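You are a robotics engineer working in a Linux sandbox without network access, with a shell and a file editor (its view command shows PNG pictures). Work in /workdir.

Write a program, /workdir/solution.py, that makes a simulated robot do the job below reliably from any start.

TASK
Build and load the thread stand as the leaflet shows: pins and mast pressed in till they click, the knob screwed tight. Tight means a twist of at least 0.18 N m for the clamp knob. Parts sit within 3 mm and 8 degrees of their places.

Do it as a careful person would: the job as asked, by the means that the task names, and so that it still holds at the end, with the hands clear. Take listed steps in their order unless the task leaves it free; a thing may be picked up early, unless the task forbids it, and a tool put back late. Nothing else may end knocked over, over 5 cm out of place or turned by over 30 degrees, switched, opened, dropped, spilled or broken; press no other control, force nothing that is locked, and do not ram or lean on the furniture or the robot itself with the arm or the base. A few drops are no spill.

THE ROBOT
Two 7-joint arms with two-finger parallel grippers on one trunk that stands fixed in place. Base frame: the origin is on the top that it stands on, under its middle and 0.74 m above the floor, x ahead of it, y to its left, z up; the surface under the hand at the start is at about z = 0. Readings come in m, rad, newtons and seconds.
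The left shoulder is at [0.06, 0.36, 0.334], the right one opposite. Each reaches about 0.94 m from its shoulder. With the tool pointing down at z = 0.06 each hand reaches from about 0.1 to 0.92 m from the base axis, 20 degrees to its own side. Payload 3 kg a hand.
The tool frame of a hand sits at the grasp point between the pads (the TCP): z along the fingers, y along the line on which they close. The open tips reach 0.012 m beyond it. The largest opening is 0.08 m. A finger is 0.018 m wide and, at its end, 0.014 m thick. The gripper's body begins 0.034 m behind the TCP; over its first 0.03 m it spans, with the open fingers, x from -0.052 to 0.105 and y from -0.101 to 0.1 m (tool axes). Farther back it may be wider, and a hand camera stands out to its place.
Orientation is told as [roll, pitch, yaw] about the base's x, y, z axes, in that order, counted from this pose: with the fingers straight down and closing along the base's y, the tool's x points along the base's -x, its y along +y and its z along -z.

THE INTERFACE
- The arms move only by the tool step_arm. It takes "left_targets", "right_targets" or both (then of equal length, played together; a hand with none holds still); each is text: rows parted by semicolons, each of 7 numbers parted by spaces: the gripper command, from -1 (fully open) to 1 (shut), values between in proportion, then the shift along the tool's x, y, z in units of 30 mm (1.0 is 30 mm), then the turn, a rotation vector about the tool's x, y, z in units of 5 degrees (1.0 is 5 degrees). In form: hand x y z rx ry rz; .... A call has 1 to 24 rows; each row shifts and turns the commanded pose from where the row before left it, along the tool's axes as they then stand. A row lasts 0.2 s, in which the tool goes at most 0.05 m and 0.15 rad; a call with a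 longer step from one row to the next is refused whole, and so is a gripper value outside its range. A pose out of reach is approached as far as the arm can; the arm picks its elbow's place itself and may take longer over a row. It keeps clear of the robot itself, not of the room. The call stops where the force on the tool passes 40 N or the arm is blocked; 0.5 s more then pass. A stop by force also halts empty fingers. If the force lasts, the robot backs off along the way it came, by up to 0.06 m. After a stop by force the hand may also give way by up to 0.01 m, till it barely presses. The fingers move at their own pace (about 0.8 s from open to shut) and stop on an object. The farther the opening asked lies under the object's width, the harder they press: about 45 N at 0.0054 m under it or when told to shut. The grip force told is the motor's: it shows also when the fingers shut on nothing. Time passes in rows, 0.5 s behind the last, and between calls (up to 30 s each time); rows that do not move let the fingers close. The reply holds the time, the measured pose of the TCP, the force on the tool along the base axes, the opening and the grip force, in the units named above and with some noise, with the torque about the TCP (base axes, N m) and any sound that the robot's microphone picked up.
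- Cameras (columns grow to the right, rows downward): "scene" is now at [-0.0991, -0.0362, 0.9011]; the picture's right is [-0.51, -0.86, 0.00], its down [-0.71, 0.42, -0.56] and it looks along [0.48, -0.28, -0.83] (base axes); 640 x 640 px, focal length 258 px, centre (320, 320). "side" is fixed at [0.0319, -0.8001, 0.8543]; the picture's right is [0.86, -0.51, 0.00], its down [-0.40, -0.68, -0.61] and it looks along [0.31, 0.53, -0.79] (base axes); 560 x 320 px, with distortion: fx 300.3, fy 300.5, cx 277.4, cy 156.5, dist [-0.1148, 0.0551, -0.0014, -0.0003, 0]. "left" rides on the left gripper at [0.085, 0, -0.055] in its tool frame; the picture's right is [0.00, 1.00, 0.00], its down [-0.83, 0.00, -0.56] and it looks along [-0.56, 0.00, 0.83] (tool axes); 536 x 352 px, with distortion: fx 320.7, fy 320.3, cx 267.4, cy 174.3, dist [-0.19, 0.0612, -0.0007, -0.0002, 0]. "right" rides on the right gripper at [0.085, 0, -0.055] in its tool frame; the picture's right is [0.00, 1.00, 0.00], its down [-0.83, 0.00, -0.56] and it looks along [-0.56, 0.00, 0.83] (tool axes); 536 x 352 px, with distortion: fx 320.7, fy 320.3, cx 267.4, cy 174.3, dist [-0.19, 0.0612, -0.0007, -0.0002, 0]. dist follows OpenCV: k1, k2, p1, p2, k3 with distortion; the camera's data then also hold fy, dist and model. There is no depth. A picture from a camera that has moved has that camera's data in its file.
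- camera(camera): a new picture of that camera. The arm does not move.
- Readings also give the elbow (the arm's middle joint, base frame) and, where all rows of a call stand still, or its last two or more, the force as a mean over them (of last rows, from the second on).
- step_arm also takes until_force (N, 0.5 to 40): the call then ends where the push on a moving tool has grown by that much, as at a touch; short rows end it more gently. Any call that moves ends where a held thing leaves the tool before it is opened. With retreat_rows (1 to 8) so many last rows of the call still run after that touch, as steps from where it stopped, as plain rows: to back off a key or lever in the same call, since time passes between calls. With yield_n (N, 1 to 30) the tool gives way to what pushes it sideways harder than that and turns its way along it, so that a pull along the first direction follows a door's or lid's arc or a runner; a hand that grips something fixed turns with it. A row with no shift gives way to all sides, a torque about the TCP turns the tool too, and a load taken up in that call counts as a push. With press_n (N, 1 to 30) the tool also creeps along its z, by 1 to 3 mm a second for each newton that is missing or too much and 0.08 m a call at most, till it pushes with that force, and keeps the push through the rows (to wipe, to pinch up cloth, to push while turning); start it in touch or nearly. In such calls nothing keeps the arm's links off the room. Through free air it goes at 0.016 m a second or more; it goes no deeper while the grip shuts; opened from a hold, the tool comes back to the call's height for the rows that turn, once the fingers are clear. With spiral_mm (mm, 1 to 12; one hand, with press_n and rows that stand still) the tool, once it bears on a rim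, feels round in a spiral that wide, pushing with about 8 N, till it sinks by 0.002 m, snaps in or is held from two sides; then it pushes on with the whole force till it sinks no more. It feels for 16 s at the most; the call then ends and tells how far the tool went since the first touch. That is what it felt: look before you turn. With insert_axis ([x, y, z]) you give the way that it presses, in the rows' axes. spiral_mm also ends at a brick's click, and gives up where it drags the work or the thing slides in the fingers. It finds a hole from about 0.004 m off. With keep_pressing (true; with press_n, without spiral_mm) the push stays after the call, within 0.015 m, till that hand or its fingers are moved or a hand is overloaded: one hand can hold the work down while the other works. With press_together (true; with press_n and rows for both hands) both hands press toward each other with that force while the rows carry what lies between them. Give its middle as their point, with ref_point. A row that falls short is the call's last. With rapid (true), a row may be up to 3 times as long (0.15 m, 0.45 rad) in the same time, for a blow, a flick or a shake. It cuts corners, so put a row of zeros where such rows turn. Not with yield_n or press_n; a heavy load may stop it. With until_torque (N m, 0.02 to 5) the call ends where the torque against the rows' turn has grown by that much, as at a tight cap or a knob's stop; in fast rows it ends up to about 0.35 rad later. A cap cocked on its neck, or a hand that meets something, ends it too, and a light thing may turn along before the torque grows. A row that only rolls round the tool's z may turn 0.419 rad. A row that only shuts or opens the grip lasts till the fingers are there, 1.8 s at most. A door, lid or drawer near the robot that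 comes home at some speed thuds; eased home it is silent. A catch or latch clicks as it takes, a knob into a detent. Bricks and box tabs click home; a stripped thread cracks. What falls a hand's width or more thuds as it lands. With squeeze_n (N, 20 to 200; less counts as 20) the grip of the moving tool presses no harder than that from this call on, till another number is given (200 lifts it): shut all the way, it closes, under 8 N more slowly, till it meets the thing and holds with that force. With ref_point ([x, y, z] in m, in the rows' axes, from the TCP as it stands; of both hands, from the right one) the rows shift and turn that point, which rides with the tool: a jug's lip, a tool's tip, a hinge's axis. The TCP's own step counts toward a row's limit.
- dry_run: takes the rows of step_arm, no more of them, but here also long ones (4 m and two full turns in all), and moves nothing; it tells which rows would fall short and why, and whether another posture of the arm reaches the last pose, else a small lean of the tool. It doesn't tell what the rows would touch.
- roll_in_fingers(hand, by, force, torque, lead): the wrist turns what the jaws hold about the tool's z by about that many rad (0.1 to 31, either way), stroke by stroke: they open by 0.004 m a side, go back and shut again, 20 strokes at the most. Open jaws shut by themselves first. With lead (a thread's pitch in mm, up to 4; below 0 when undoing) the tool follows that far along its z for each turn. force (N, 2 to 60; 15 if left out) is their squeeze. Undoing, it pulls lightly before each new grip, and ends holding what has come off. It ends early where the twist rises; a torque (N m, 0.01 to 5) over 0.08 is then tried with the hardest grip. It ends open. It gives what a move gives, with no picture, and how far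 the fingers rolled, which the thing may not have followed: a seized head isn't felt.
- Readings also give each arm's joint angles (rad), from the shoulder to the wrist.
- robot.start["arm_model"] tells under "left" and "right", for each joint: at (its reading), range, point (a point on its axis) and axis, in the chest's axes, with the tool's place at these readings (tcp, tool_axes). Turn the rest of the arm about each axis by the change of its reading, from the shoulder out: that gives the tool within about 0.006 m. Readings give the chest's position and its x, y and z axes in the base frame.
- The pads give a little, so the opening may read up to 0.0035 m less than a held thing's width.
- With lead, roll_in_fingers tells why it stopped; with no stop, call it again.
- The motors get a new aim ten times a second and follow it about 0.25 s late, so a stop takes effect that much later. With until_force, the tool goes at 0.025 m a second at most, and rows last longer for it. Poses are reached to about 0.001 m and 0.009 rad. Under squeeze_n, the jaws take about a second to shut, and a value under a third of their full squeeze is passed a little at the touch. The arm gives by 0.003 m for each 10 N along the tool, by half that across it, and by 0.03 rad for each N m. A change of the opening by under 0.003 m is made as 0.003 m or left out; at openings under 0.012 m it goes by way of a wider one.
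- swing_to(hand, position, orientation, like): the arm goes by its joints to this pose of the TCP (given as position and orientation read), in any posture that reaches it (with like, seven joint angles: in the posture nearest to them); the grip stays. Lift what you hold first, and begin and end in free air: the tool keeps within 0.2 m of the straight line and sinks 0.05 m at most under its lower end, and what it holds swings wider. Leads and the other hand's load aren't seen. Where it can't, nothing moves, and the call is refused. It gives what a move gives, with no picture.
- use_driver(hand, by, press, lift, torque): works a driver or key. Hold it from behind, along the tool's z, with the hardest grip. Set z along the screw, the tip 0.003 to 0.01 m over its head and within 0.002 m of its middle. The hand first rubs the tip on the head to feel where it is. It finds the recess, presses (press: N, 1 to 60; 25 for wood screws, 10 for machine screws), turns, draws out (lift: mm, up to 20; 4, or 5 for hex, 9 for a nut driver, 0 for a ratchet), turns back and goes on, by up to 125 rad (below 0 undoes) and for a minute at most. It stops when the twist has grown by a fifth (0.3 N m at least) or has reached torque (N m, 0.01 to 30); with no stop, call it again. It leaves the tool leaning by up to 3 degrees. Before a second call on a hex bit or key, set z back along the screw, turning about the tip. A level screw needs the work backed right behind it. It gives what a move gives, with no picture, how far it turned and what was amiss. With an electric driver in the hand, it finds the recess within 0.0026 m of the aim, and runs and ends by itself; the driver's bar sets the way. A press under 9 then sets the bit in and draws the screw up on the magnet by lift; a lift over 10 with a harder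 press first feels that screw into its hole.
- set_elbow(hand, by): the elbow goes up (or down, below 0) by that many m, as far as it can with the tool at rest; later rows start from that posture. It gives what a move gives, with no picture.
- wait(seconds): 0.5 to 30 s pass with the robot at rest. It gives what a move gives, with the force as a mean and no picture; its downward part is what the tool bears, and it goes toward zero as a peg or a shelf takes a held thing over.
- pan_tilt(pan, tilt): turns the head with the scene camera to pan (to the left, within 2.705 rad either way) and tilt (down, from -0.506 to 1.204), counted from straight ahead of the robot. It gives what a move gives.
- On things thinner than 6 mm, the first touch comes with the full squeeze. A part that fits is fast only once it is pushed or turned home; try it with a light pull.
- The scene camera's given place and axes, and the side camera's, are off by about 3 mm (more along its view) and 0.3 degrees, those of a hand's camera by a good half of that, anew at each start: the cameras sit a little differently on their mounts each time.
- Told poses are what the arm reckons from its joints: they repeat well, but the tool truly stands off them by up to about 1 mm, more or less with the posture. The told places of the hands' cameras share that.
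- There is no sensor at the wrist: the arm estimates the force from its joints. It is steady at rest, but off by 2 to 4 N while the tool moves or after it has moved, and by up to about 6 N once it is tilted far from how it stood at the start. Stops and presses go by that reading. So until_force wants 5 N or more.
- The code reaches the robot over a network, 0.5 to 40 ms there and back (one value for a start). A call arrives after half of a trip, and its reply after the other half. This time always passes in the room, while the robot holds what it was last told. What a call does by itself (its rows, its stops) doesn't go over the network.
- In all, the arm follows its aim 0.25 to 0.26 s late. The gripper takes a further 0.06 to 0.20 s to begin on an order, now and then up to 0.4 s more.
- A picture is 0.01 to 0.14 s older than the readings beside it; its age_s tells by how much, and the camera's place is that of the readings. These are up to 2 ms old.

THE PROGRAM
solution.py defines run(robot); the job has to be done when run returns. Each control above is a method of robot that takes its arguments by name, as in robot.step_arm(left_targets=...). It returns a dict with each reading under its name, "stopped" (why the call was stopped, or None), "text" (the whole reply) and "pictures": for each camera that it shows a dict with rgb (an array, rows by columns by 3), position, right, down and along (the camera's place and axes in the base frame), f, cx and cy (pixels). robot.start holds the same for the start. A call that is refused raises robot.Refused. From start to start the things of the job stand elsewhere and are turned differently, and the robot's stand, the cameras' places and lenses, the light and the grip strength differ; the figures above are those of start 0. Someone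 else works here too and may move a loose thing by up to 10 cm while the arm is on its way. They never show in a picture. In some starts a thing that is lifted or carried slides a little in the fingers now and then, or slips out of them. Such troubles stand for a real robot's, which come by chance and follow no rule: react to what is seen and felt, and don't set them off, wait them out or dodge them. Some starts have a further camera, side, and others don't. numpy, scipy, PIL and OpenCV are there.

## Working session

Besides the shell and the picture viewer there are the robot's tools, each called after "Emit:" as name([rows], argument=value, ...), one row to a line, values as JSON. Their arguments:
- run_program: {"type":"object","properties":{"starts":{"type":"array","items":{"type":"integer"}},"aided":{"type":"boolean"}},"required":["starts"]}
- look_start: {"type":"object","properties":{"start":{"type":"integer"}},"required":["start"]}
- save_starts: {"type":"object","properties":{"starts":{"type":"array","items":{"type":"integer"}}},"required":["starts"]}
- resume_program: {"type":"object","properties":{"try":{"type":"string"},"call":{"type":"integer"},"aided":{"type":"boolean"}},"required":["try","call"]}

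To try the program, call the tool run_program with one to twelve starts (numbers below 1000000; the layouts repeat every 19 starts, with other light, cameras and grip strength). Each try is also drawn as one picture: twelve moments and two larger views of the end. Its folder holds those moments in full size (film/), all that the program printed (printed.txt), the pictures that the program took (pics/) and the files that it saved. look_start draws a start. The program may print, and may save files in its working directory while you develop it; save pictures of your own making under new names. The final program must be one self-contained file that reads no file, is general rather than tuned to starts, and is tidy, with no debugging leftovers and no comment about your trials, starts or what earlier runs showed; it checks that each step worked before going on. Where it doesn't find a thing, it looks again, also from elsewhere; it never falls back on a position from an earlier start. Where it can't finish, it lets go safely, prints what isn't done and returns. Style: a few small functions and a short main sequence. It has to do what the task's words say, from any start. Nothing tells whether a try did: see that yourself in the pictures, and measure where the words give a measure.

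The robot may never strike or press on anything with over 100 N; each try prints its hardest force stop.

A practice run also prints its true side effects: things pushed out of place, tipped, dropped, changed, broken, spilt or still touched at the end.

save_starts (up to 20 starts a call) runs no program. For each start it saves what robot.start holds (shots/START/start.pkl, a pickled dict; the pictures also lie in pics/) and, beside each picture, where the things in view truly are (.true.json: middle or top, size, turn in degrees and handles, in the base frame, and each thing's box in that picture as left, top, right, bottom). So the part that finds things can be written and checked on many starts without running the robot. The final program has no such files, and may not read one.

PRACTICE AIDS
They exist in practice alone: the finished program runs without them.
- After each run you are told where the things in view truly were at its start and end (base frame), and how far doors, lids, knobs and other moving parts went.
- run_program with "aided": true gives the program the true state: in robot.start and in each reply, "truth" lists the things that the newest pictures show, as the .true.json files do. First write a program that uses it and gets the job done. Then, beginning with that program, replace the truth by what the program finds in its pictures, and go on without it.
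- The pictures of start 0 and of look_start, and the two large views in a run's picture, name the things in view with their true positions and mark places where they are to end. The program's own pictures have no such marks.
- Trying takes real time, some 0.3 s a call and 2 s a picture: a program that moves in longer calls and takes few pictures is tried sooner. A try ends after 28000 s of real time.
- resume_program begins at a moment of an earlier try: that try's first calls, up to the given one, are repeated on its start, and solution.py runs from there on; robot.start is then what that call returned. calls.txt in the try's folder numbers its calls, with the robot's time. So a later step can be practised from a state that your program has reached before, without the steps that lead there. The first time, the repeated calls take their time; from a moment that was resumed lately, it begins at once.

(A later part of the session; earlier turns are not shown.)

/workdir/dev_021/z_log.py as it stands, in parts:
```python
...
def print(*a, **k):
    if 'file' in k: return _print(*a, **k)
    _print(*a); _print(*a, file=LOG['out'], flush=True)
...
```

Emit:
run_program(starts=[2012,2013,2014,2015,2016,2017,2018,2019,2020,2021])

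```text
start 2012: the program ran to its end; ended at 753 s after 374 calls; force stops 0; side effects: none; picture: runs/030_start2012/film.png
truly, at the start (base frame, m): thread stand base middle [0.282, 0.08, 0.019], turned 40.0 degrees; cone holder middle [0.229, 0.296, 0.019], turned 4.0 degrees; red thread cone middle [0.325, 0.374, 0.052], turned -90.0 degrees; cone holder middle [0.325, 0.286, 0.019], turned -90.0 degrees; cream thread cone middle [0.415, 0.374, 0.052], turned -90.0 degrees; cone holder middle [0.415, 0.286, 0.019], turned -90.0 degrees; blue thread cone middle [0.235, 0.374, 0.052], turned -90.0 degrees; thread guide middle [0.226, -0.258, 0.018], turned 151.0 degrees; spool pin middle [0.23, -0.155, 0.05], turned -90.0 degrees; spool pin middle [0.29, -0.155, 0.05], turned -90.0 degrees; spool pin middle [0.35, -0.155, 0.05], turned -90.0 degrees; guide mast middle [0.42, -0.155, 0.115], turned -90.0 degrees; clamp knob middle [0.43, -0.245, 0.013], turned -90.0 degrees; thread stand leaflet middle [0.581, 0.036, 0.133], turned -90.0 degrees; yellow t-shirt middle [0.508, 0.59, 0.002], its own corners (two of the hem, then the upper outer ends) [[0.326, 0.725, 0.002], [0.326, 0.456, 0.005], [0.596, 0.381, 0.003], [0.596, 0.799, 0.003]], the middle of its top edge [0.669, 0.59, 0.002], 100% lying open; cone tray middle [0.325, 0.33, 0.006], turned -90.0 degrees
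truly, at the end (base frame, m): thread stand base middle [0.282, 0.08, 0.019], turned 40.0 degrees; cone holder middle [0.36, 0.119, 0.039], turned -16.0 degrees; red thread cone middle [0.229, 0.012, 0.077], turned 160.0 degrees; cone holder middle [0.295, 0.065, 0.039], turned -79.0 degrees; cream thread cone middle [0.294, 0.064, 0.077], turned -135.0 degrees; cone holder middle [0.229, 0.011, 0.039], turned -164.0 degrees; blue thread cone middle [0.361, 0.119, 0.077], turned -50.0 degrees; thread guide middle [0.273, 0.09, 0.218], turned 40.0 degrees; spool pin middle [0.229, 0.01, 0.058], turned -65.0 degrees; spool pin middle [0.294, 0.065, 0.058], turned -50.0 degrees; spool pin middle [0.359, 0.119, 0.058], turned -64.0 degrees; guide mast middle [0.254, 0.113, 0.123], turned -140.0 degrees; clamp knob middle [0.254, 0.113, 0.233], turned 11.0 degrees
The thread stand is built and loaded.

start 2013: the program ran to its end; ended at 1283 s after 706 calls; force stops 0; side effects: none; picture: runs/030_start2013/film.png
truly, at the start (base frame, m): thread stand base middle [0.214, -0.006, 0.019], turned 175.0 degrees; cone holder middle [0.235, 0.186, 0.019], turned -90.0 degrees; red thread cone middle [0.325, 0.274, 0.052], turned -90.0 degrees; cone holder middle [0.325, 0.186, 0.019], turned -90.0 degrees; cream thread cone middle [0.415, 0.274, 0.052], turned -90.0 degrees; cone holder middle [0.426, 0.059, 0.015], turned -69.0 degrees; blue thread cone middle [0.24, 0.282, 0.052], turned 92.0 degrees; thread guide middle [0.29, -0.328, 0.019], turned 180.0 degrees; spool pin middle [0.23, -0.255, 0.05], turned -90.0 degrees; spool pin middle [0.29, -0.255, 0.05], turned -90.0 degrees; spool pin middle [0.35, -0.255, 0.05], turned -90.0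 degrees; guide mast middle [0.42, -0.255, 0.115], turned -90.0 degrees; clamp knob middle [0.43, -0.345, 0.013], turned -90.0 degrees; thread stand leaflet middle [0.596, -0.019, 0.133], turned -91.0 degrees; cone tray middle [0.325, 0.23, 0.006], turned -90.0 degrees; pin tray middle [0.325, -0.3, 0.013], turned -90.0 degrees
truly, at the end (base frame, m): thread stand base middle [0.214, -0.007, 0.019], turned 175.0 degrees; cone holder middle [0.13, 0.02, 0.039], turned -6.0 degrees; red thread cone middle [0.3, 0.006, 0.077], turned -124.0 degrees; cone holder middle [0.215, 0.013, 0.039], turned -64.0 degrees; cream thread cone middle [0.215, 0.015, 0.077], turned -170.0 degrees; cone holder middle [0.3, 0.006, 0.039], turned -89.0 degrees; blue thread cone middle [0.13, 0.021, 0.077], turned 103.0 degrees; thread guide middle [0.212, -0.02, 0.218], turned 176.0 degrees; spool pin middle [0.13, 0.02, 0.058], turned -92.0 degrees; spool pin middle [0.3, 0.006, 0.058], turned -23.0 degrees; spool pin middle [0.215, 0.013, 0.058], turned 10.0 degrees; guide mast middle [0.21, -0.05, 0.123], turned -4.0 degrees; clamp knob middle [0.21, -0.05, 0.233], turned 12.0 degrees; teal towel middle [0.293, -0.563, 0.02], its own corners [[0.214, -0.58, 0.003], [0.318, -0.487, 0.004], [0.429, -0.587, 0.003], [0.23, -0.662, 0.005]], 31% lying open
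pin: the left arm did not get there (out of reach)
pin: the left arm did not get there (out of reach)
pin: the left arm did not get there (out of reach)
pin: the left arm did not get there (out of reach)
pin: the left arm did not get there (out of reach)
blue cone: the right arm did not get there (out of reach)
The thread stand is built and loaded.

start 2014: the program ran to its end; ended at 868 s after 648 calls; force stops 0; side effects: none; picture: runs/030_start2014/film.png
truly, at the start (base frame, m): thread stand base middle [0.258, -0.24, 0.019], turned -93.0 degrees; cone holder middle [0.235, -0.014, 0.019], turned -90.0 degrees; red thread cone middle [0.325, 0.074, 0.052], turned -90.0 degrees; cone holder middle [0.387, -0.01, 0.019], turned 121.0 degrees; cream thread cone middle [0.415, 0.074, 0.052], turned -90.0 degrees; cone holder middle [0.399, -0.179, 0.015], turned -148.0 degrees; blue thread cone middle [0.235, 0.074, 0.052], turned -90.0 degrees; thread guide middle [0.205, -0.55, 0.019], turned 179.0 degrees; spool pin middle [0.23, -0.455, 0.05], turned -90.0 degrees; spool pin middle [0.29, -0.455, 0.05], turned -90.0 degrees; spool pin middle [0.35, -0.455, 0.05], turned -90.0 degrees; guide mast middle [0.42, -0.455, 0.115], turned -90.0 degrees; clamp knob middle [0.43, -0.545, 0.013], turned -90.0 degrees; thread stand leaflet middle [0.579, -0.26, 0.133], turned -90.0 degrees; pin tray middle [0.325, -0.5, 0.013], turned -90.0 degrees; cone tray middle [0.325, 0.03, 0.006], turned -90.0 degrees
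truly, at the end (base frame, m): thread stand base middle [0.259, -0.241, 0.019], turned -93.0 degrees; cone holder middle [0.235, -0.325, 0.039], turned 9.0 degrees; red thread cone middle [0.245, -0.153, 0.077], turned -63.0 degrees; cone holder middle [0.24, -0.24, 0.039], turned -48.0 degrees; cream thread cone middle [0.24, -0.239, 0.077], turned -123.0 degrees; cone holder middle [0.245, -0.154, 0.039], turned -136.0 degrees; blue thread cone middle [0.236, -0.325, 0.077], turned 147.0 degrees; thread guide middle [0.273, -0.241, 0.218], turned -93.0 degrees; spool pin middle [0.24, -0.24, 0.058], turned -3.0 degrees; spool pin middle [0.244, -0.155, 0.058], turned -19.0 degrees; spool pin middle [0.235, -0.324, 0.058], turned 11.0 degrees; guide mast middle [0.302, -0.243, 0.123], turned -93.0 degrees; clamp knob middle [0.302, -0.243, 0.233], turned -17.0 degrees; teal towel middle [0.293, -0.763, 0.02], its own corners [[0.214, -0.78, 0.003], [0.319, -0.687, 0.004], [0.429, -0.787, 0.003], [0.23, -0.862, 0.005]], 31% lying open
holder: the left arm finds no free way
holder: the left arm finds no free way
The thread stand is built and loaded.

start 2015: the program ran to its end; ended at 764 s after 373 calls; force stops 0; side effects: none; picture: runs/030_start2015/film.png
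truly, at the start (base frame, m): thread stand base middle [0.317, -0.057, 0.019], turned 144.0 degrees; cone holder middle [0.245, 0.192, 0.019], turned -93.0 degrees; red thread cone middle [0.34, 0.274, 0.052], turned -93.0 degrees; cone holder middle [0.335, 0.187, 0.019], turned -93.0 degrees; cream thread cone middle [0.43, 0.269, 0.052], turned -93.0 degrees; cone holder middle [0.43, 0.195, 0.019], turned 180.0 degrees; blue thread cone middle [0.268, 0.302, 0.052], turned 91.0 degrees; thread guide middle [0.233, -0.344, 0.019], turned 172.0 degrees; spool pin middle [0.242, -0.259, 0.05], turned -92.0 degrees; spool pin middle [0.302, -0.261, 0.05], turned -92.0 degrees; spool pin middle [0.362, -0.263, 0.05], turned -92.0 degrees; guide mast middle [0.432, -0.266, 0.115], turned -92.0 degrees; clamp knob middle [0.438, -0.356, 0.013], turned -92.0 degrees; thread stand leaflet middle [0.595, -0.035, 0.133], turned -90.0 degrees; pin tray middle [0.335, -0.307, 0.013], turned -92.0 degrees; cone tray middle [0.337, 0.231, 0.006], turned -93.0 degrees
truly, at the end (base frame, m): thread stand base middle [0.316, -0.057, 0.019], turned 144.0 degrees; cone holder middle [0.328, -0.041, 0.039], turned -37.0 degrees; red thread cone middle [0.397, -0.091, 0.077], turned -130.0 degrees; cone holder middle [0.397, -0.091, 0.039], turned -98.0 degrees; cream thread cone middle [0.328, -0.042, 0.077], turned -116.0 degrees; cone holder middle [0.259, 0.008, 0.039], turned 83.0 degrees; blue thread cone middle [0.26, 0.007, 0.077], turned 70.0 degrees; thread guide middle [0.308, -0.069, 0.218], turned 144.0 degrees; spool pin middle [0.397, -0.091, 0.058], turned -51.0 degrees; spool pin middle [0.328, -0.042, 0.058], turned -50.0 degrees; spool pin middle [0.259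, 0.008, 0.058], turned 10.0 degrees; guide mast middle [0.291, -0.093, 0.123], turned -35.0 degrees; clamp knob middle [0.291, -0.093, 0.233], turned -11.0 degrees; teal towel middle [0.293, -0.563, 0.02], its own corners [[0.214, -0.58, 0.003], [0.319, -0.487, 0.004], [0.429, -0.587, 0.003], [0.23, -0.662, 0.005]], 31% lying open
The thread stand is built and loaded.

start 2016: the program ran to its end; ended at 762 s after 384 calls; force stops 0; side effects: none; picture: runs/030_start2016/film.png
truly, at the start (base frame, m): thread stand base middle [0.332, -0.049, 0.019], turned -37.0 degrees; cone holder middle [0.237, 0.191, 0.019], turned -93.0 degrees; red thread cone middle [0.331, 0.275, 0.052], turned -93.0 degrees; cone holder middle [0.327, 0.187, 0.019], turned -93.0 degrees; cream thread cone middle [0.421, 0.271, 0.052], turned -93.0 degrees; cone holder middle [0.417, 0.183, 0.019], turned -93.0 degrees; blue thread cone middle [0.241, 0.279, 0.052], turned -93.0 degrees; thread guide middle [0.293, -0.362, 0.019], turned 20.0 degrees; spool pin middle [0.244, -0.272, 0.05], turned -90.0 degrees; spool pin middle [0.304, -0.272, 0.05], turned -90.0 degrees; spool pin middle [0.364, -0.273, 0.05], turned -90.0 degrees; guide mast middle [0.434, -0.273, 0.115], turned -90.0 degrees; clamp knob middle [0.443, -0.363, 0.013], turned -90.0 degrees; thread stand leaflet middle [0.6, -0.081, 0.133], turned -89.0 degrees; pin tray middle [0.339, -0.317, 0.013], turned -90.0 degrees; cone tray middle [0.329, 0.231, 0.006], turned -93.0 degrees
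truly, at the end (base frame, m): thread stand base middle [0.332, -0.049, 0.019], turned -37.0 degrees; cone holder middle [0.389, -0.116, 0.039], turned -55.0 degrees; red thread cone middle [0.252, -0.014, 0.077], turned -102.0 degrees; cone holder middle [0.252, -0.014, 0.039], turned -68.0 degrees; cream thread cone middle [0.32, -0.064, 0.077], turned -116.0 degrees; cone holder middle [0.32, -0.064, 0.039], turned -115.0 degrees; blue thread cone middle [0.388, -0.117, 0.077], turned -115.0 degrees; thread guide middle [0.34, -0.037, 0.218], turned -39.0 degrees; spool pin middle [0.252, -0.014, 0.058], turned -67.0 degrees; spool pin middle [0.32, -0.064, 0.058], turned -52.0 degrees; spool pin middle [0.388, -0.115, 0.058], turned 23.0 degrees; guide mast middle [0.358, -0.014, 0.123], turned -36.0 degrees; clamp knob middle [0.358, -0.014, 0.233], turned 8.0 degrees; teal towel middle [0.293, -0.563, 0.02], its own corners [[0.214, -0.58, 0.003], [0.319, -0.487, 0.004], [0.429, -0.587, 0.003], [0.23, -0.662, 0.005]], 31% lying open
The thread stand is built and loaded.

start 2017: the program ran to its end; ended at 808 s after 435 calls; force stops 0; side effects: none; picture: runs/030_start2017/film.png
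truly, at the start (base frame, m): thread stand base middle [0.228, -0.142, 0.019], turned 71.0 degrees; cone holder middle [0.235, 0.086, 0.019], turned -90.0 degrees; red thread cone middle [0.325, 0.174, 0.052], turned -90.0 degrees; cone holder middle [0.403, 0.088, 0.019], turned 15.0 degrees; cream thread cone middle [0.415, 0.174, 0.052], turned -90.0 degrees; cone holder middle [0.41, -0.044, 0.015], turned 20.0 degrees; blue thread cone middle [0.235, 0.174, 0.052], turned -90.0 degrees; thread guide middle [0.266, -0.476, 0.017], turned -29.0 degrees; spool pin middle [0.23, -0.355, 0.05], turned -90.0 degrees; spool pin middle [0.29, -0.355, 0.05], turned -90.0 degrees; spool pin middle [0.35, -0.355, 0.05], turned -90.0 degrees; guide mast middle [0.42, -0.355, 0.115], turned -90.0 degrees; clamp knob middle [0.43, -0.445, 0.013], turned -90.0 degrees; thread stand leaflet middle [0.588, -0.204, 0.133], turned -90.0 degrees; pin tray middle [0.325, -0.4, 0.013], turned -90.0 degrees; teal towel middle [0.293, -0.663, 0.02], its own corners [[0.214, -0.68, 0.003], [0.319, -0.587, 0.004], [0.429, -0.687, 0.003], [0.23, -0.762, 0.005]], 31% lying open
truly, at the end (base frame, m): thread stand base middle [0.227, -0.142, 0.019], turned 71.0 degrees; cone holder middle [0.273, -0.069, 0.039], turned -95.0 degrees; red thread cone middle [0.217, -0.23, 0.077], turned -166.0 degrees; cone holder middle [0.245, -0.149, 0.039], turned -4.0 degrees; cream thread cone middle [0.245, -0.148, 0.077], turned -124.0 degrees; cone holder middle [0.218, -0.229, 0.039], turned 48.0 degrees; blue thread cone middle [0.273, -0.07, 0.077], turned -110.0 degrees; thread guide middle [0.214, -0.139, 0.218], turned 70.0 degrees; spool pin middle [0.245, -0.149, 0.058], turned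 -51.0 degrees; spool pin middle [0.273, -0.068, 0.058], turned 12.0 degrees; spool pin middle [0.218, -0.229, 0.058], turned 118.0 degrees; guide mast middle [0.186, -0.128, 0.123], turned -108.0 degrees; clamp knob middle [0.186, -0.128, 0.233], turned -4.0 degrees; teal towel middle [0.293, -0.663, 0.02], its own corners [[0.214, -0.68, 0.003], [0.319, -0.587, 0.004], [0.429, -0.687, 0.003], [0.23, -0.762, 0.005]], 31% lying open
holder: it is no longer where it was
The thread stand is built and loaded.

start 2018: the program ran to its end; ended at 733 s after 363 calls; force stops 0; side effects: none; picture: runs/030_start2018/film.png
truly, at the start (base frame, m): thread stand base middle [0.327, -0.268, 0.019], turned -12.0 degrees; cone holder middle [0.235, -0.014, 0.019], turned -90.0 degrees; red thread cone middle [0.325, 0.074, 0.052], turned -90.0 degrees; cone holder middle [0.325, -0.014, 0.019], turned -90.0 degrees; cream thread cone middle [0.415, 0.074, 0.052], turned -90.0 degrees; cone holder middle [0.415, -0.014, 0.019], turned -90.0 degrees; blue thread cone middle [0.235, 0.074, 0.052], turned -90.0 degrees; thread guide middle [0.198, -0.56, 0.018], turned -16.0 degrees; spool pin middle [0.242, -0.463, 0.05], turned -87.0 degrees; spool pin middle [0.302, -0.46, 0.05], turned -87.0 degrees; spool pin middle [0.362, -0.456, 0.05], turned -87.0 degrees; guide mast middle [0.431, -0.453, 0.115], turned -87.0 degrees; clamp knob middle [0.446, -0.542, 0.013], turned -87.0 degrees; thread stand leaflet middle [0.595, -0.235, 0.133], turned -90.0 degrees; pin tray middle [0.339, -0.503, 0.013], turned -87.0 degrees; cone tray middle [0.325, 0.03, 0.006], turned -90.0 degrees
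truly, at the end (base frame, m): thread stand base middle [0.327, -0.268, 0.019], turned -12.0 degrees; cone holder middle [0.323, -0.287, 0.039], turned -179.0 degrees; red thread cone middle [0.239, -0.269, 0.077], turned -73.0 degrees; cone holder middle [0.406, -0.305, 0.039], turned -134.0 degrees; cream thread cone middle [0.323, -0.289, 0.077], turned -147.0 degrees; cone holder middle [0.24, -0.269, 0.039], turned -90.0 degrees; blue thread cone middle [0.405, -0.306, 0.077], turned -178.0 degrees; thread guide middle [0.331, -0.255, 0.218], turned -11.0 degrees; spool pin middle [0.323, -0.287, 0.058], turned 20.0 degrees; spool pin middle [0.24, -0.269, 0.058], turned 34.0 degrees; spool pin middle [0.406, -0.305, 0.058], turned 96.0 degrees; guide mast middle [0.336, -0.226, 0.123], turned 168.0 degrees; clamp knob middle [0.336, -0.226, 0.233], turned -7.0 degrees; teal towel middle [0.293, -0.763, 0.02], its own corners [[0.214, -0.78, 0.003], [0.319, -0.687, 0.004], [0.429, -0.787, 0.003], [0.23, -0.862, 0.005]], 31% lying open
The thread stand is built and loaded.

start 2019: the program ran to its end; ended at 804 s after 429 calls; force stops 0; side effects: none; picture: runs/030_start2019/film.png
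truly, at the start (base frame, m): thread stand base middle [0.262, 0.005, 0.019], turned -92.0 degrees; cone holder middle [0.235, 0.236, 0.019], turned -90.0 degrees; red thread cone middle [0.325, 0.324, 0.052], turned -90.0 degrees; cone holder middle [0.325, 0.236, 0.019], turned -90.0 degrees; cream thread cone middle [0.415, 0.324, 0.052], turned -90.0 degrees; cone holder middle [0.395, 0.073, 0.015], turned 130.0 degrees; blue thread cone middle [0.235, 0.324, 0.052], turned -90.0 degrees; thread guide middle [0.303, -0.351, 0.013], turned 6.0 degrees; spool pin middle [0.23, -0.205, 0.05], turned -90.0 degrees; spool pin middle [0.29, -0.205, 0.05], turned -90.0 degrees; spool pin middle [0.35, -0.205, 0.05], turned -90.0 degrees; guide mast middle [0.42, -0.205, 0.115], turned -90.0 degrees; clamp knob middle [0.43, -0.295, 0.013], turned -90.0 degrees; thread stand leaflet middle [0.591, -0.055, 0.133], turned -90.0 degrees; pin tray middle [0.325, -0.25, 0.013], turned -90.0 degrees; cone tray middle [0.325, 0.28, 0.006], turned -90.0 degrees
truly, at the end (base frame, m): thread stand base middle [0.262, 0.005, 0.019], turned -92.0 degrees; cone holder middle [0.24, -0.08, 0.039], turned 161.0 degrees; red thread cone middle [0.246, 0.089, 0.077], turned -107.0 degrees; cone holder middle [0.242, 0.005, 0.039], turned -77.0 degrees; cream thread cone middle [0.243, 0.006, 0.077], turned -152.0 degrees; cone holder middle [0.246, 0.09, 0.039], turned 156.0 degrees; blue thread cone middle [0.24, -0.081, 0.077], turned -62.0 degrees; thread guide middle [0.275, 0.005, 0.218], turned -93.0 degrees; spool pin middle [0.246, 0.09, 0.058], turned -62.0 degrees; spool pin middle [0.243, 0.005, 0.058], turned -62.0 degrees; spool pin middle [0.24, -0.08, 0.058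], turned -89.0 degrees; guide mast middle [0.306, 0.003, 0.123], turned -92.0 degrees; clamp knob middle [0.306, 0.003, 0.233], turned -107.0 degrees
knob: the fingers missed it
The thread stand is built and loaded.

start 2020: the program ran to its end; ended at 726 s after 376 calls; force stops 0; side effects: none; picture: runs/030_start2020/film.png
truly, at the start (base frame, m): thread stand base middle [0.256, 0.021, 0.019], turned 5.0 degrees; cone holder middle [0.231, 0.196, 0.019], turned 83.0 degrees; red thread cone middle [0.325, 0.274, 0.052], turned -90.0 degrees; cone holder middle [0.308, 0.194, 0.019], turned -13.0 degrees; cream thread cone middle [0.415, 0.274, 0.052], turned -90.0 degrees; cone holder middle [0.415, 0.186, 0.019], turned -90.0 degrees; blue thread cone middle [0.235, 0.274, 0.052], turned -90.0 degrees; thread guide middle [0.289, -0.331, 0.019], turned 178.0 degrees; spool pin middle [0.232, -0.256, 0.05], turned -92.0 degrees; spool pin middle [0.292, -0.258, 0.05], turned -92.0 degrees; spool pin middle [0.352, -0.26, 0.05], turned -92.0 degrees; guide mast middle [0.422, -0.263, 0.115], turned -92.0 degrees; clamp knob middle [0.428, -0.353, 0.013], turned -92.0 degrees; thread stand leaflet middle [0.583, -0.056, 0.133], turned -90.0 degrees; pin tray middle [0.325, -0.305, 0.013], turned -92.0 degrees; yellow t-shirt middle [0.508, 0.49, 0.002], its own corners (two of the hem, then the upper outer ends) [[0.326, 0.625, 0.002], [0.326, 0.356, 0.005], [0.596, 0.281, 0.003], [0.596, 0.699, 0.003]], the middle of its top edge [0.669, 0.49, 0.002], 100% lying open
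truly, at the end (base frame, m): thread stand base middle [0.255, 0.021, 0.019], turned 5.0 degrees; cone holder middle [0.342, 0.009, 0.039], turned -65.0 degrees; red thread cone middle [0.172, -0.007, 0.077], turned -100.0 degrees; cone holder middle [0.257, 0.003, 0.039], turned 37.0 degrees; cream thread cone middle [0.257, 0.004, 0.077], turned -161.0 degrees; cone holder middle [0.172, -0.006, 0.039], turned -160.0 degrees; blue thread cone middle [0.343, 0.008, 0.077], turned -70.0 degrees; thread guide middle [0.254, 0.035, 0.218], turned 5.0 degrees; spool pin middle [0.172, -0.006, 0.058], turned -70.0 degrees; spool pin middle [0.257, 0.002, 0.058], turned -55.0 degrees; spool pin middle [0.342, 0.009, 0.058], turned 50.0 degrees; guide mast middle [0.252, 0.065, 0.123], turned 5.0 degrees; clamp knob middle [0.252, 0.065, 0.233], turned 4.0 degrees; teal towel middle [0.293, -0.563, 0.02], its own corners [[0.214, -0.58, 0.003], [0.319, -0.487, 0.004], [0.429, -0.587, 0.003], [0.23, -0.662, 0.005]], 31% lying open
The thread stand is built and loaded.

start 2021: the program ran to its end; ended at 719 s after 364 calls; force stops 0; side effects: none; picture: runs/030_start2021/film.png
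truly, at the start (base frame, m): thread stand base middle [0.251, 0.06, 0.019], turned -102.0 degrees; cone holder middle [0.235, 0.286, 0.019], turned -90.0 degrees; red thread cone middle [0.259, 0.378, 0.052], turned -89.0 degrees; cone holder middle [0.307, 0.297, 0.019], turned -90.0 degrees; cream thread cone middle [0.415, 0.374, 0.052], turned -90.0 degrees; cone holder middle [0.416, 0.143, 0.015], turned -135.0 degrees; blue thread cone middle [0.409, 0.289, 0.052], turned -91.0 degrees; thread guide middle [0.274, -0.248, 0.017], turned -19.0 degrees; spool pin middle [0.23, -0.155, 0.05], turned -90.0 degrees; spool pin middle [0.29, -0.155, 0.05], turned -90.0 degrees; spool pin middle [0.35, -0.155, 0.05], turned -90.0 degrees; guide mast middle [0.42, -0.155, 0.115], turned -90.0 degrees; clamp knob middle [0.43, -0.245, 0.013], turned -90.0 degrees; thread stand leaflet middle [0.589, 0.029, 0.133], turned -91.0 degrees; cone tray middle [0.325, 0.33, 0.006], turned -90.0 degrees; yellow t-shirt middle [0.509, 0.59, 0.002], its own corners (two of the hem, then the upper outer ends) [[0.326, 0.725, 0.002], [0.327, 0.456, 0.005], [0.596, 0.381, 0.003], [0.596, 0.799, 0.003]], the middle of its top edge [0.67, 0.59, 0.002], 100% lying open
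truly, at the end (base frame, m): thread stand base middle [0.251, 0.06, 0.019], turned -102.0 degrees; cone holder middle [0.212, -0.019, 0.039], turned -163.0 degrees; red thread cone middle [0.249, 0.148, 0.077], turned -161.0 degrees; cone holder middle [0.232, 0.064, 0.039], turned 33.0 degrees; cream thread cone middle [0.231, 0.065, 0.077], turned -147.0 degrees; cone holder middle [0.25, 0.147, 0.039], turned -162.0 degrees; blue thread cone middle [0.213, -0.019, 0.077], turned -149.0 degrees; thread guide middle [0.264, 0.059, 0.218], turned -105.0 degrees; spool pin middle [0.232, 0.064, 0.058], turned -70.0 degrees; spool pin middle [0.25, 0.147, 0.058], turned -27.0 degrees; spool pin middle [0.213, -0.019, 0.058], turned -85.0 degrees; guide mast middle [0.293, 0.051, 0.123], turned -102.0 degrees; clamp knob middle [0.293, 0.051, 0.233], turned 7.0 degrees
The thread stand is built and loaded.
```

```bash
cd /workdir
cat > dev/judge.py <<'EOF'
"""judge.py: lines 'start bx by yaw | red | cream | blue | guide x y yaw | mast x y yaw' (mm, degrees)"""
import sys, numpy as np
for l in sys.stdin:
    p=[np.array(x.split(),float) for x in l.split('|')]; n,bx,by,a=p[0]; a=np.radians(a); R=np.array([[np.cos(a),-np.sin(a)],[np.sin(a),np.cos(a)]])
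    at=[(-85,-19.8),(0,-19.8),(85,-19.8),(0,13.5),(0,43.5)]
    e=[np.linalg.norm(q[:2]-[bx,by]-R@t) for q,t in zip(p[1:],at)]
    print(int(n),'mm off',np.round(e,1),'guide deg',(p[4][2]-p[0][3]+180)%360-180,'mast deg',(p[5][2]-p[0][3]+90)%180-90)
EOF
python dev/judge.py <<'EOF'
2012 282 80 40|229 12|294 64|361 119|273 90 40|254 113 -140
2013 214 -7 175|300 6|215 15|130 21|212 -20 176|210 -50 -4
2014 259 -241 -93|245 -153|240 -239|236 -325|273 -241 -93|302 -243 -93
2015 316 -57 144|397 -91|328 -42|260 7|308 -69 144|291 -93 -35
2016 332 -49 -37|252 -14|320 -64|388 -117|340 -37 -39|358 -14 -36
2017 227 -142 71|217 -230|245 -148|273 -70|214 -139 70|186 -128 -108
2019 262 5 -92|246 89|243 6|240 -81|275 5 -93|306 3 -92
2018 327 -268 -12|239 -269|323 -289|405 -306|331 -255 -11|336 -226 168
2020 255 21 5|172 -7|257 4|343 8|254 35 5|252 65 5
2021 251 60 -102|249 148|231 65|213 -19|264 59 -105|293 51 -102
EOF
awk '{print $4}' runs/030_start2014/calls.txt | uniq -c | awk '$1>8 && $2=="dry_run"' | tr '\n' ' '; grep -c . runs/030_start2013/calls.txt; head -3 runs/030_start2013/calls.txt
```

```text
2012 mm off [1.9 1.1 1.3 0.5 0.3] guide deg 0.0 mast deg 0.0
2013 mm off [0.8 2.4 1.4 0.9 0.4] guide deg 1.0 mast deg 1.0
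2014 mm off [2.5 1.2 1.2 0.9 0.5] guide deg 0.0 mast deg 0.0
2015 mm off [0.6 1.1 2.3 1.1 1. ] guide deg 0.0 mast deg 1.0
2016 mm off [0.4 0.8 1.  1.2 0.3] guide deg -2.0 mast deg 1.0
2017 mm off [1.6 0.8 2.  1.4 0.2] guide deg -1.0 mast deg 1.0
2019 mm off [1.8 0.8 1.9 0.7 0.7] guide deg -1.0 mast deg 0.0
2018 mm off [1.  1.6 1.4 1.2 0.6] guide deg 1.0 mast deg 0.0
2020 mm off [0.9 2.7 1.7 0.6 1. ] guide deg 0.0 mast deg 0.0
2021 mm off [0.8 1.1 1.  1.8 0.6] guide deg -3.0 mast deg 0.0
     37 dry_run      73 dry_run      37 dry_run      37 dry_run      15 dry_run 706
1 1.4 s step_arm
2 2.6 s step_arm
3 2.6 s dry_run
```

View /workdir/runs/030_start2013/film.png

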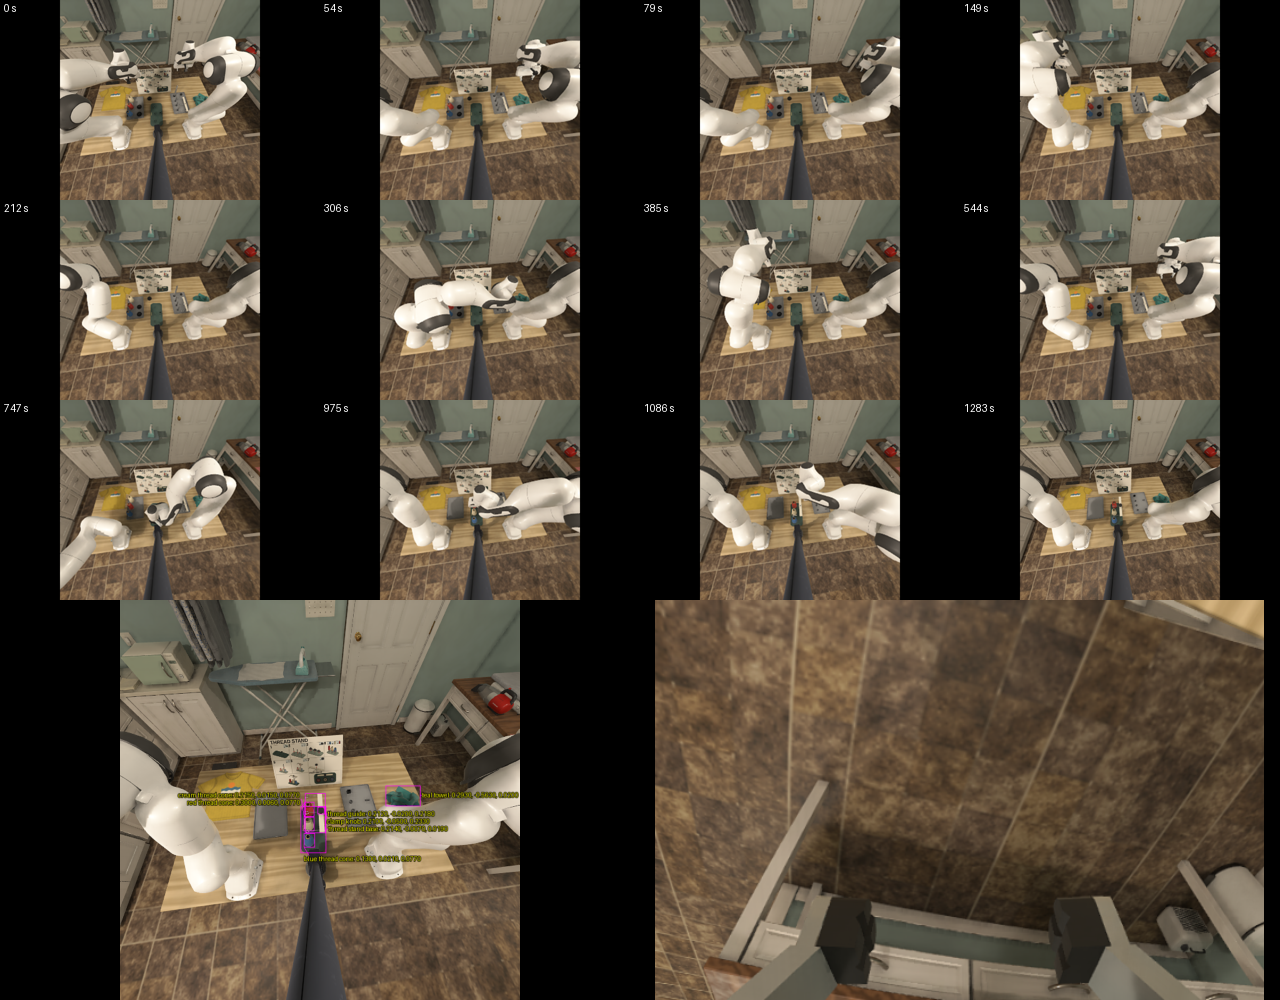

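```bash
cd /workdir && cmp solution.py dev_021/final_021.py && echo SAME_AS_FINAL; ls runs | tail -12; for d in runs/030*; do cmp -s $d/solution.py solution.py && echo "$d same" || echo "$d differs/none"; done; wc -l solution.py; python -m py_compile solution.py && echo COMPILES; grep -nE "open\(|pickle|np\.load|imread|imwrite|truth|DEV|TODO|start [0-9]|trial" solution.py | head -20
```

```text
SAME_AS_FINAL
028_start2002
029_start2002
030_start2012
030_start2013
030_start2014
030_start2015
030_start2016
030_start2017
030_start2018
030_start2019
030_start2020
030_start2021
runs/030_start2012 same
runs/030_start2013 same
runs/030_start2014 same
runs/030_start2015 same
runs/030_start2016 same
runs/030_start2017 same
runs/030_start2018 same
runs/030_start2019 same
runs/030_start2020 same
runs/030_start2021 same
1269 solution.py
COMPILES
```

```bash
cd /workdir && for d in runs/030*; do echo "== $d"; cut -c1-170 $d/printed.txt | head -20; done; tail -60 solution.py
```

```text
== runs/030_start2012
The thread stand is built and loaded.
== runs/030_start2013
pin: the left arm did not get there (out of reach)
pin: the left arm did not get there (out of reach)
pin: the left arm did not get there (out of reach)
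pin: the left arm did not get there (out of reach)
pin: the left arm did not get there (out of reach)
blue cone: the right arm did not get there (out of reach)
The thread stand is built and loaded.
== runs/030_start2014
holder: the left arm finds no free way
holder: the left arm finds no free way
The thread stand is built and loaded.
== runs/030_start2015
The thread stand is built and loaded.
== runs/030_start2016
The thread stand is built and loaded.
== runs/030_start2017
holder: it is no longer where it was
The thread stand is built and loaded.
== runs/030_start2018
The thread stand is built and loaded.
== runs/030_start2019
knob: the fingers missed it
The thread stand is built and loaded.
== runs/030_start2020
The thread stand is built and loaded.
== runs/030_start2021
The thread stand is built and loaded.
            carry.square()
        carry.let_go()
    except Retry:
        carry.give_up()
        raise
    return carry.thing


def fit_part(world, name, at):
    """One step of the leaflet, tried until the part is seen to sit in its place."""
    seat = partial(seat_of, world, name.split()[-1], at)
    for _ in range(12):
        try:
            for thing in world.things:
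                if thing.T is None and thing.kind != 'tray':
                    raise Retry('the %s is not in sight' % thing.name)
            thing = move_part(world, name, seat)
            thing.fitted = is_seated(thing, seat())
            if thing.fitted:
                return True
        except Retry as trouble:
            print('%s: %s' % (name, trouble))
            with suppress(Retry):
                world.survey()
    return False


def build(world, steps):
    """Takes the steps in their order, till one fails. Returns those that are not done."""
    return list(dropwhile(lambda step: fit_part(world, *step), steps))


def steps_to_repeat(world):
    """If the guide has turned while the knob was run down, it has to be squared and the knob tightened anew."""
    guide, knob = (world.known(kind=kind)[0] for kind in ('guide', 'knob'))
    views = [world.look(min(world.arms, key=lambda arm: gap(arm.pose, knob.T)[0]))]
    world.accept(guide, [world.match(guide, views, guide.T @ pose(R=spin(yaw)), reach=0.002) for yaw in (-0.09, 0, 0.09)], 0.8)
    if is_seated(guide, seat_of(world, *STEPS[-2])):
        return []
    guide.fitted = knob.fitted = knob.fast = False
    return STEPS[-2:]


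def look_round(world):
    """Lifts the hands and surveys the table."""
    for arm in world.arms:
        with suppress(Retry):
            arm.move([raised(arm.command, max(0, 0.36 - arm.command[2, 3]))])
    with suppress(Retry):
        world.survey()


def run(robot):
    world = World(robot)
    look_round(world)
    undone = build(world, STEPS) or build(world, steps_to_repeat(world))
    for arm in world.arms:
        with suppress(Retry):
            world.park(but=arm)
    print('Not done: ' + ', '.join(name for name, _ in undone) if undone else 'The thread stand is built and loaded.')
```

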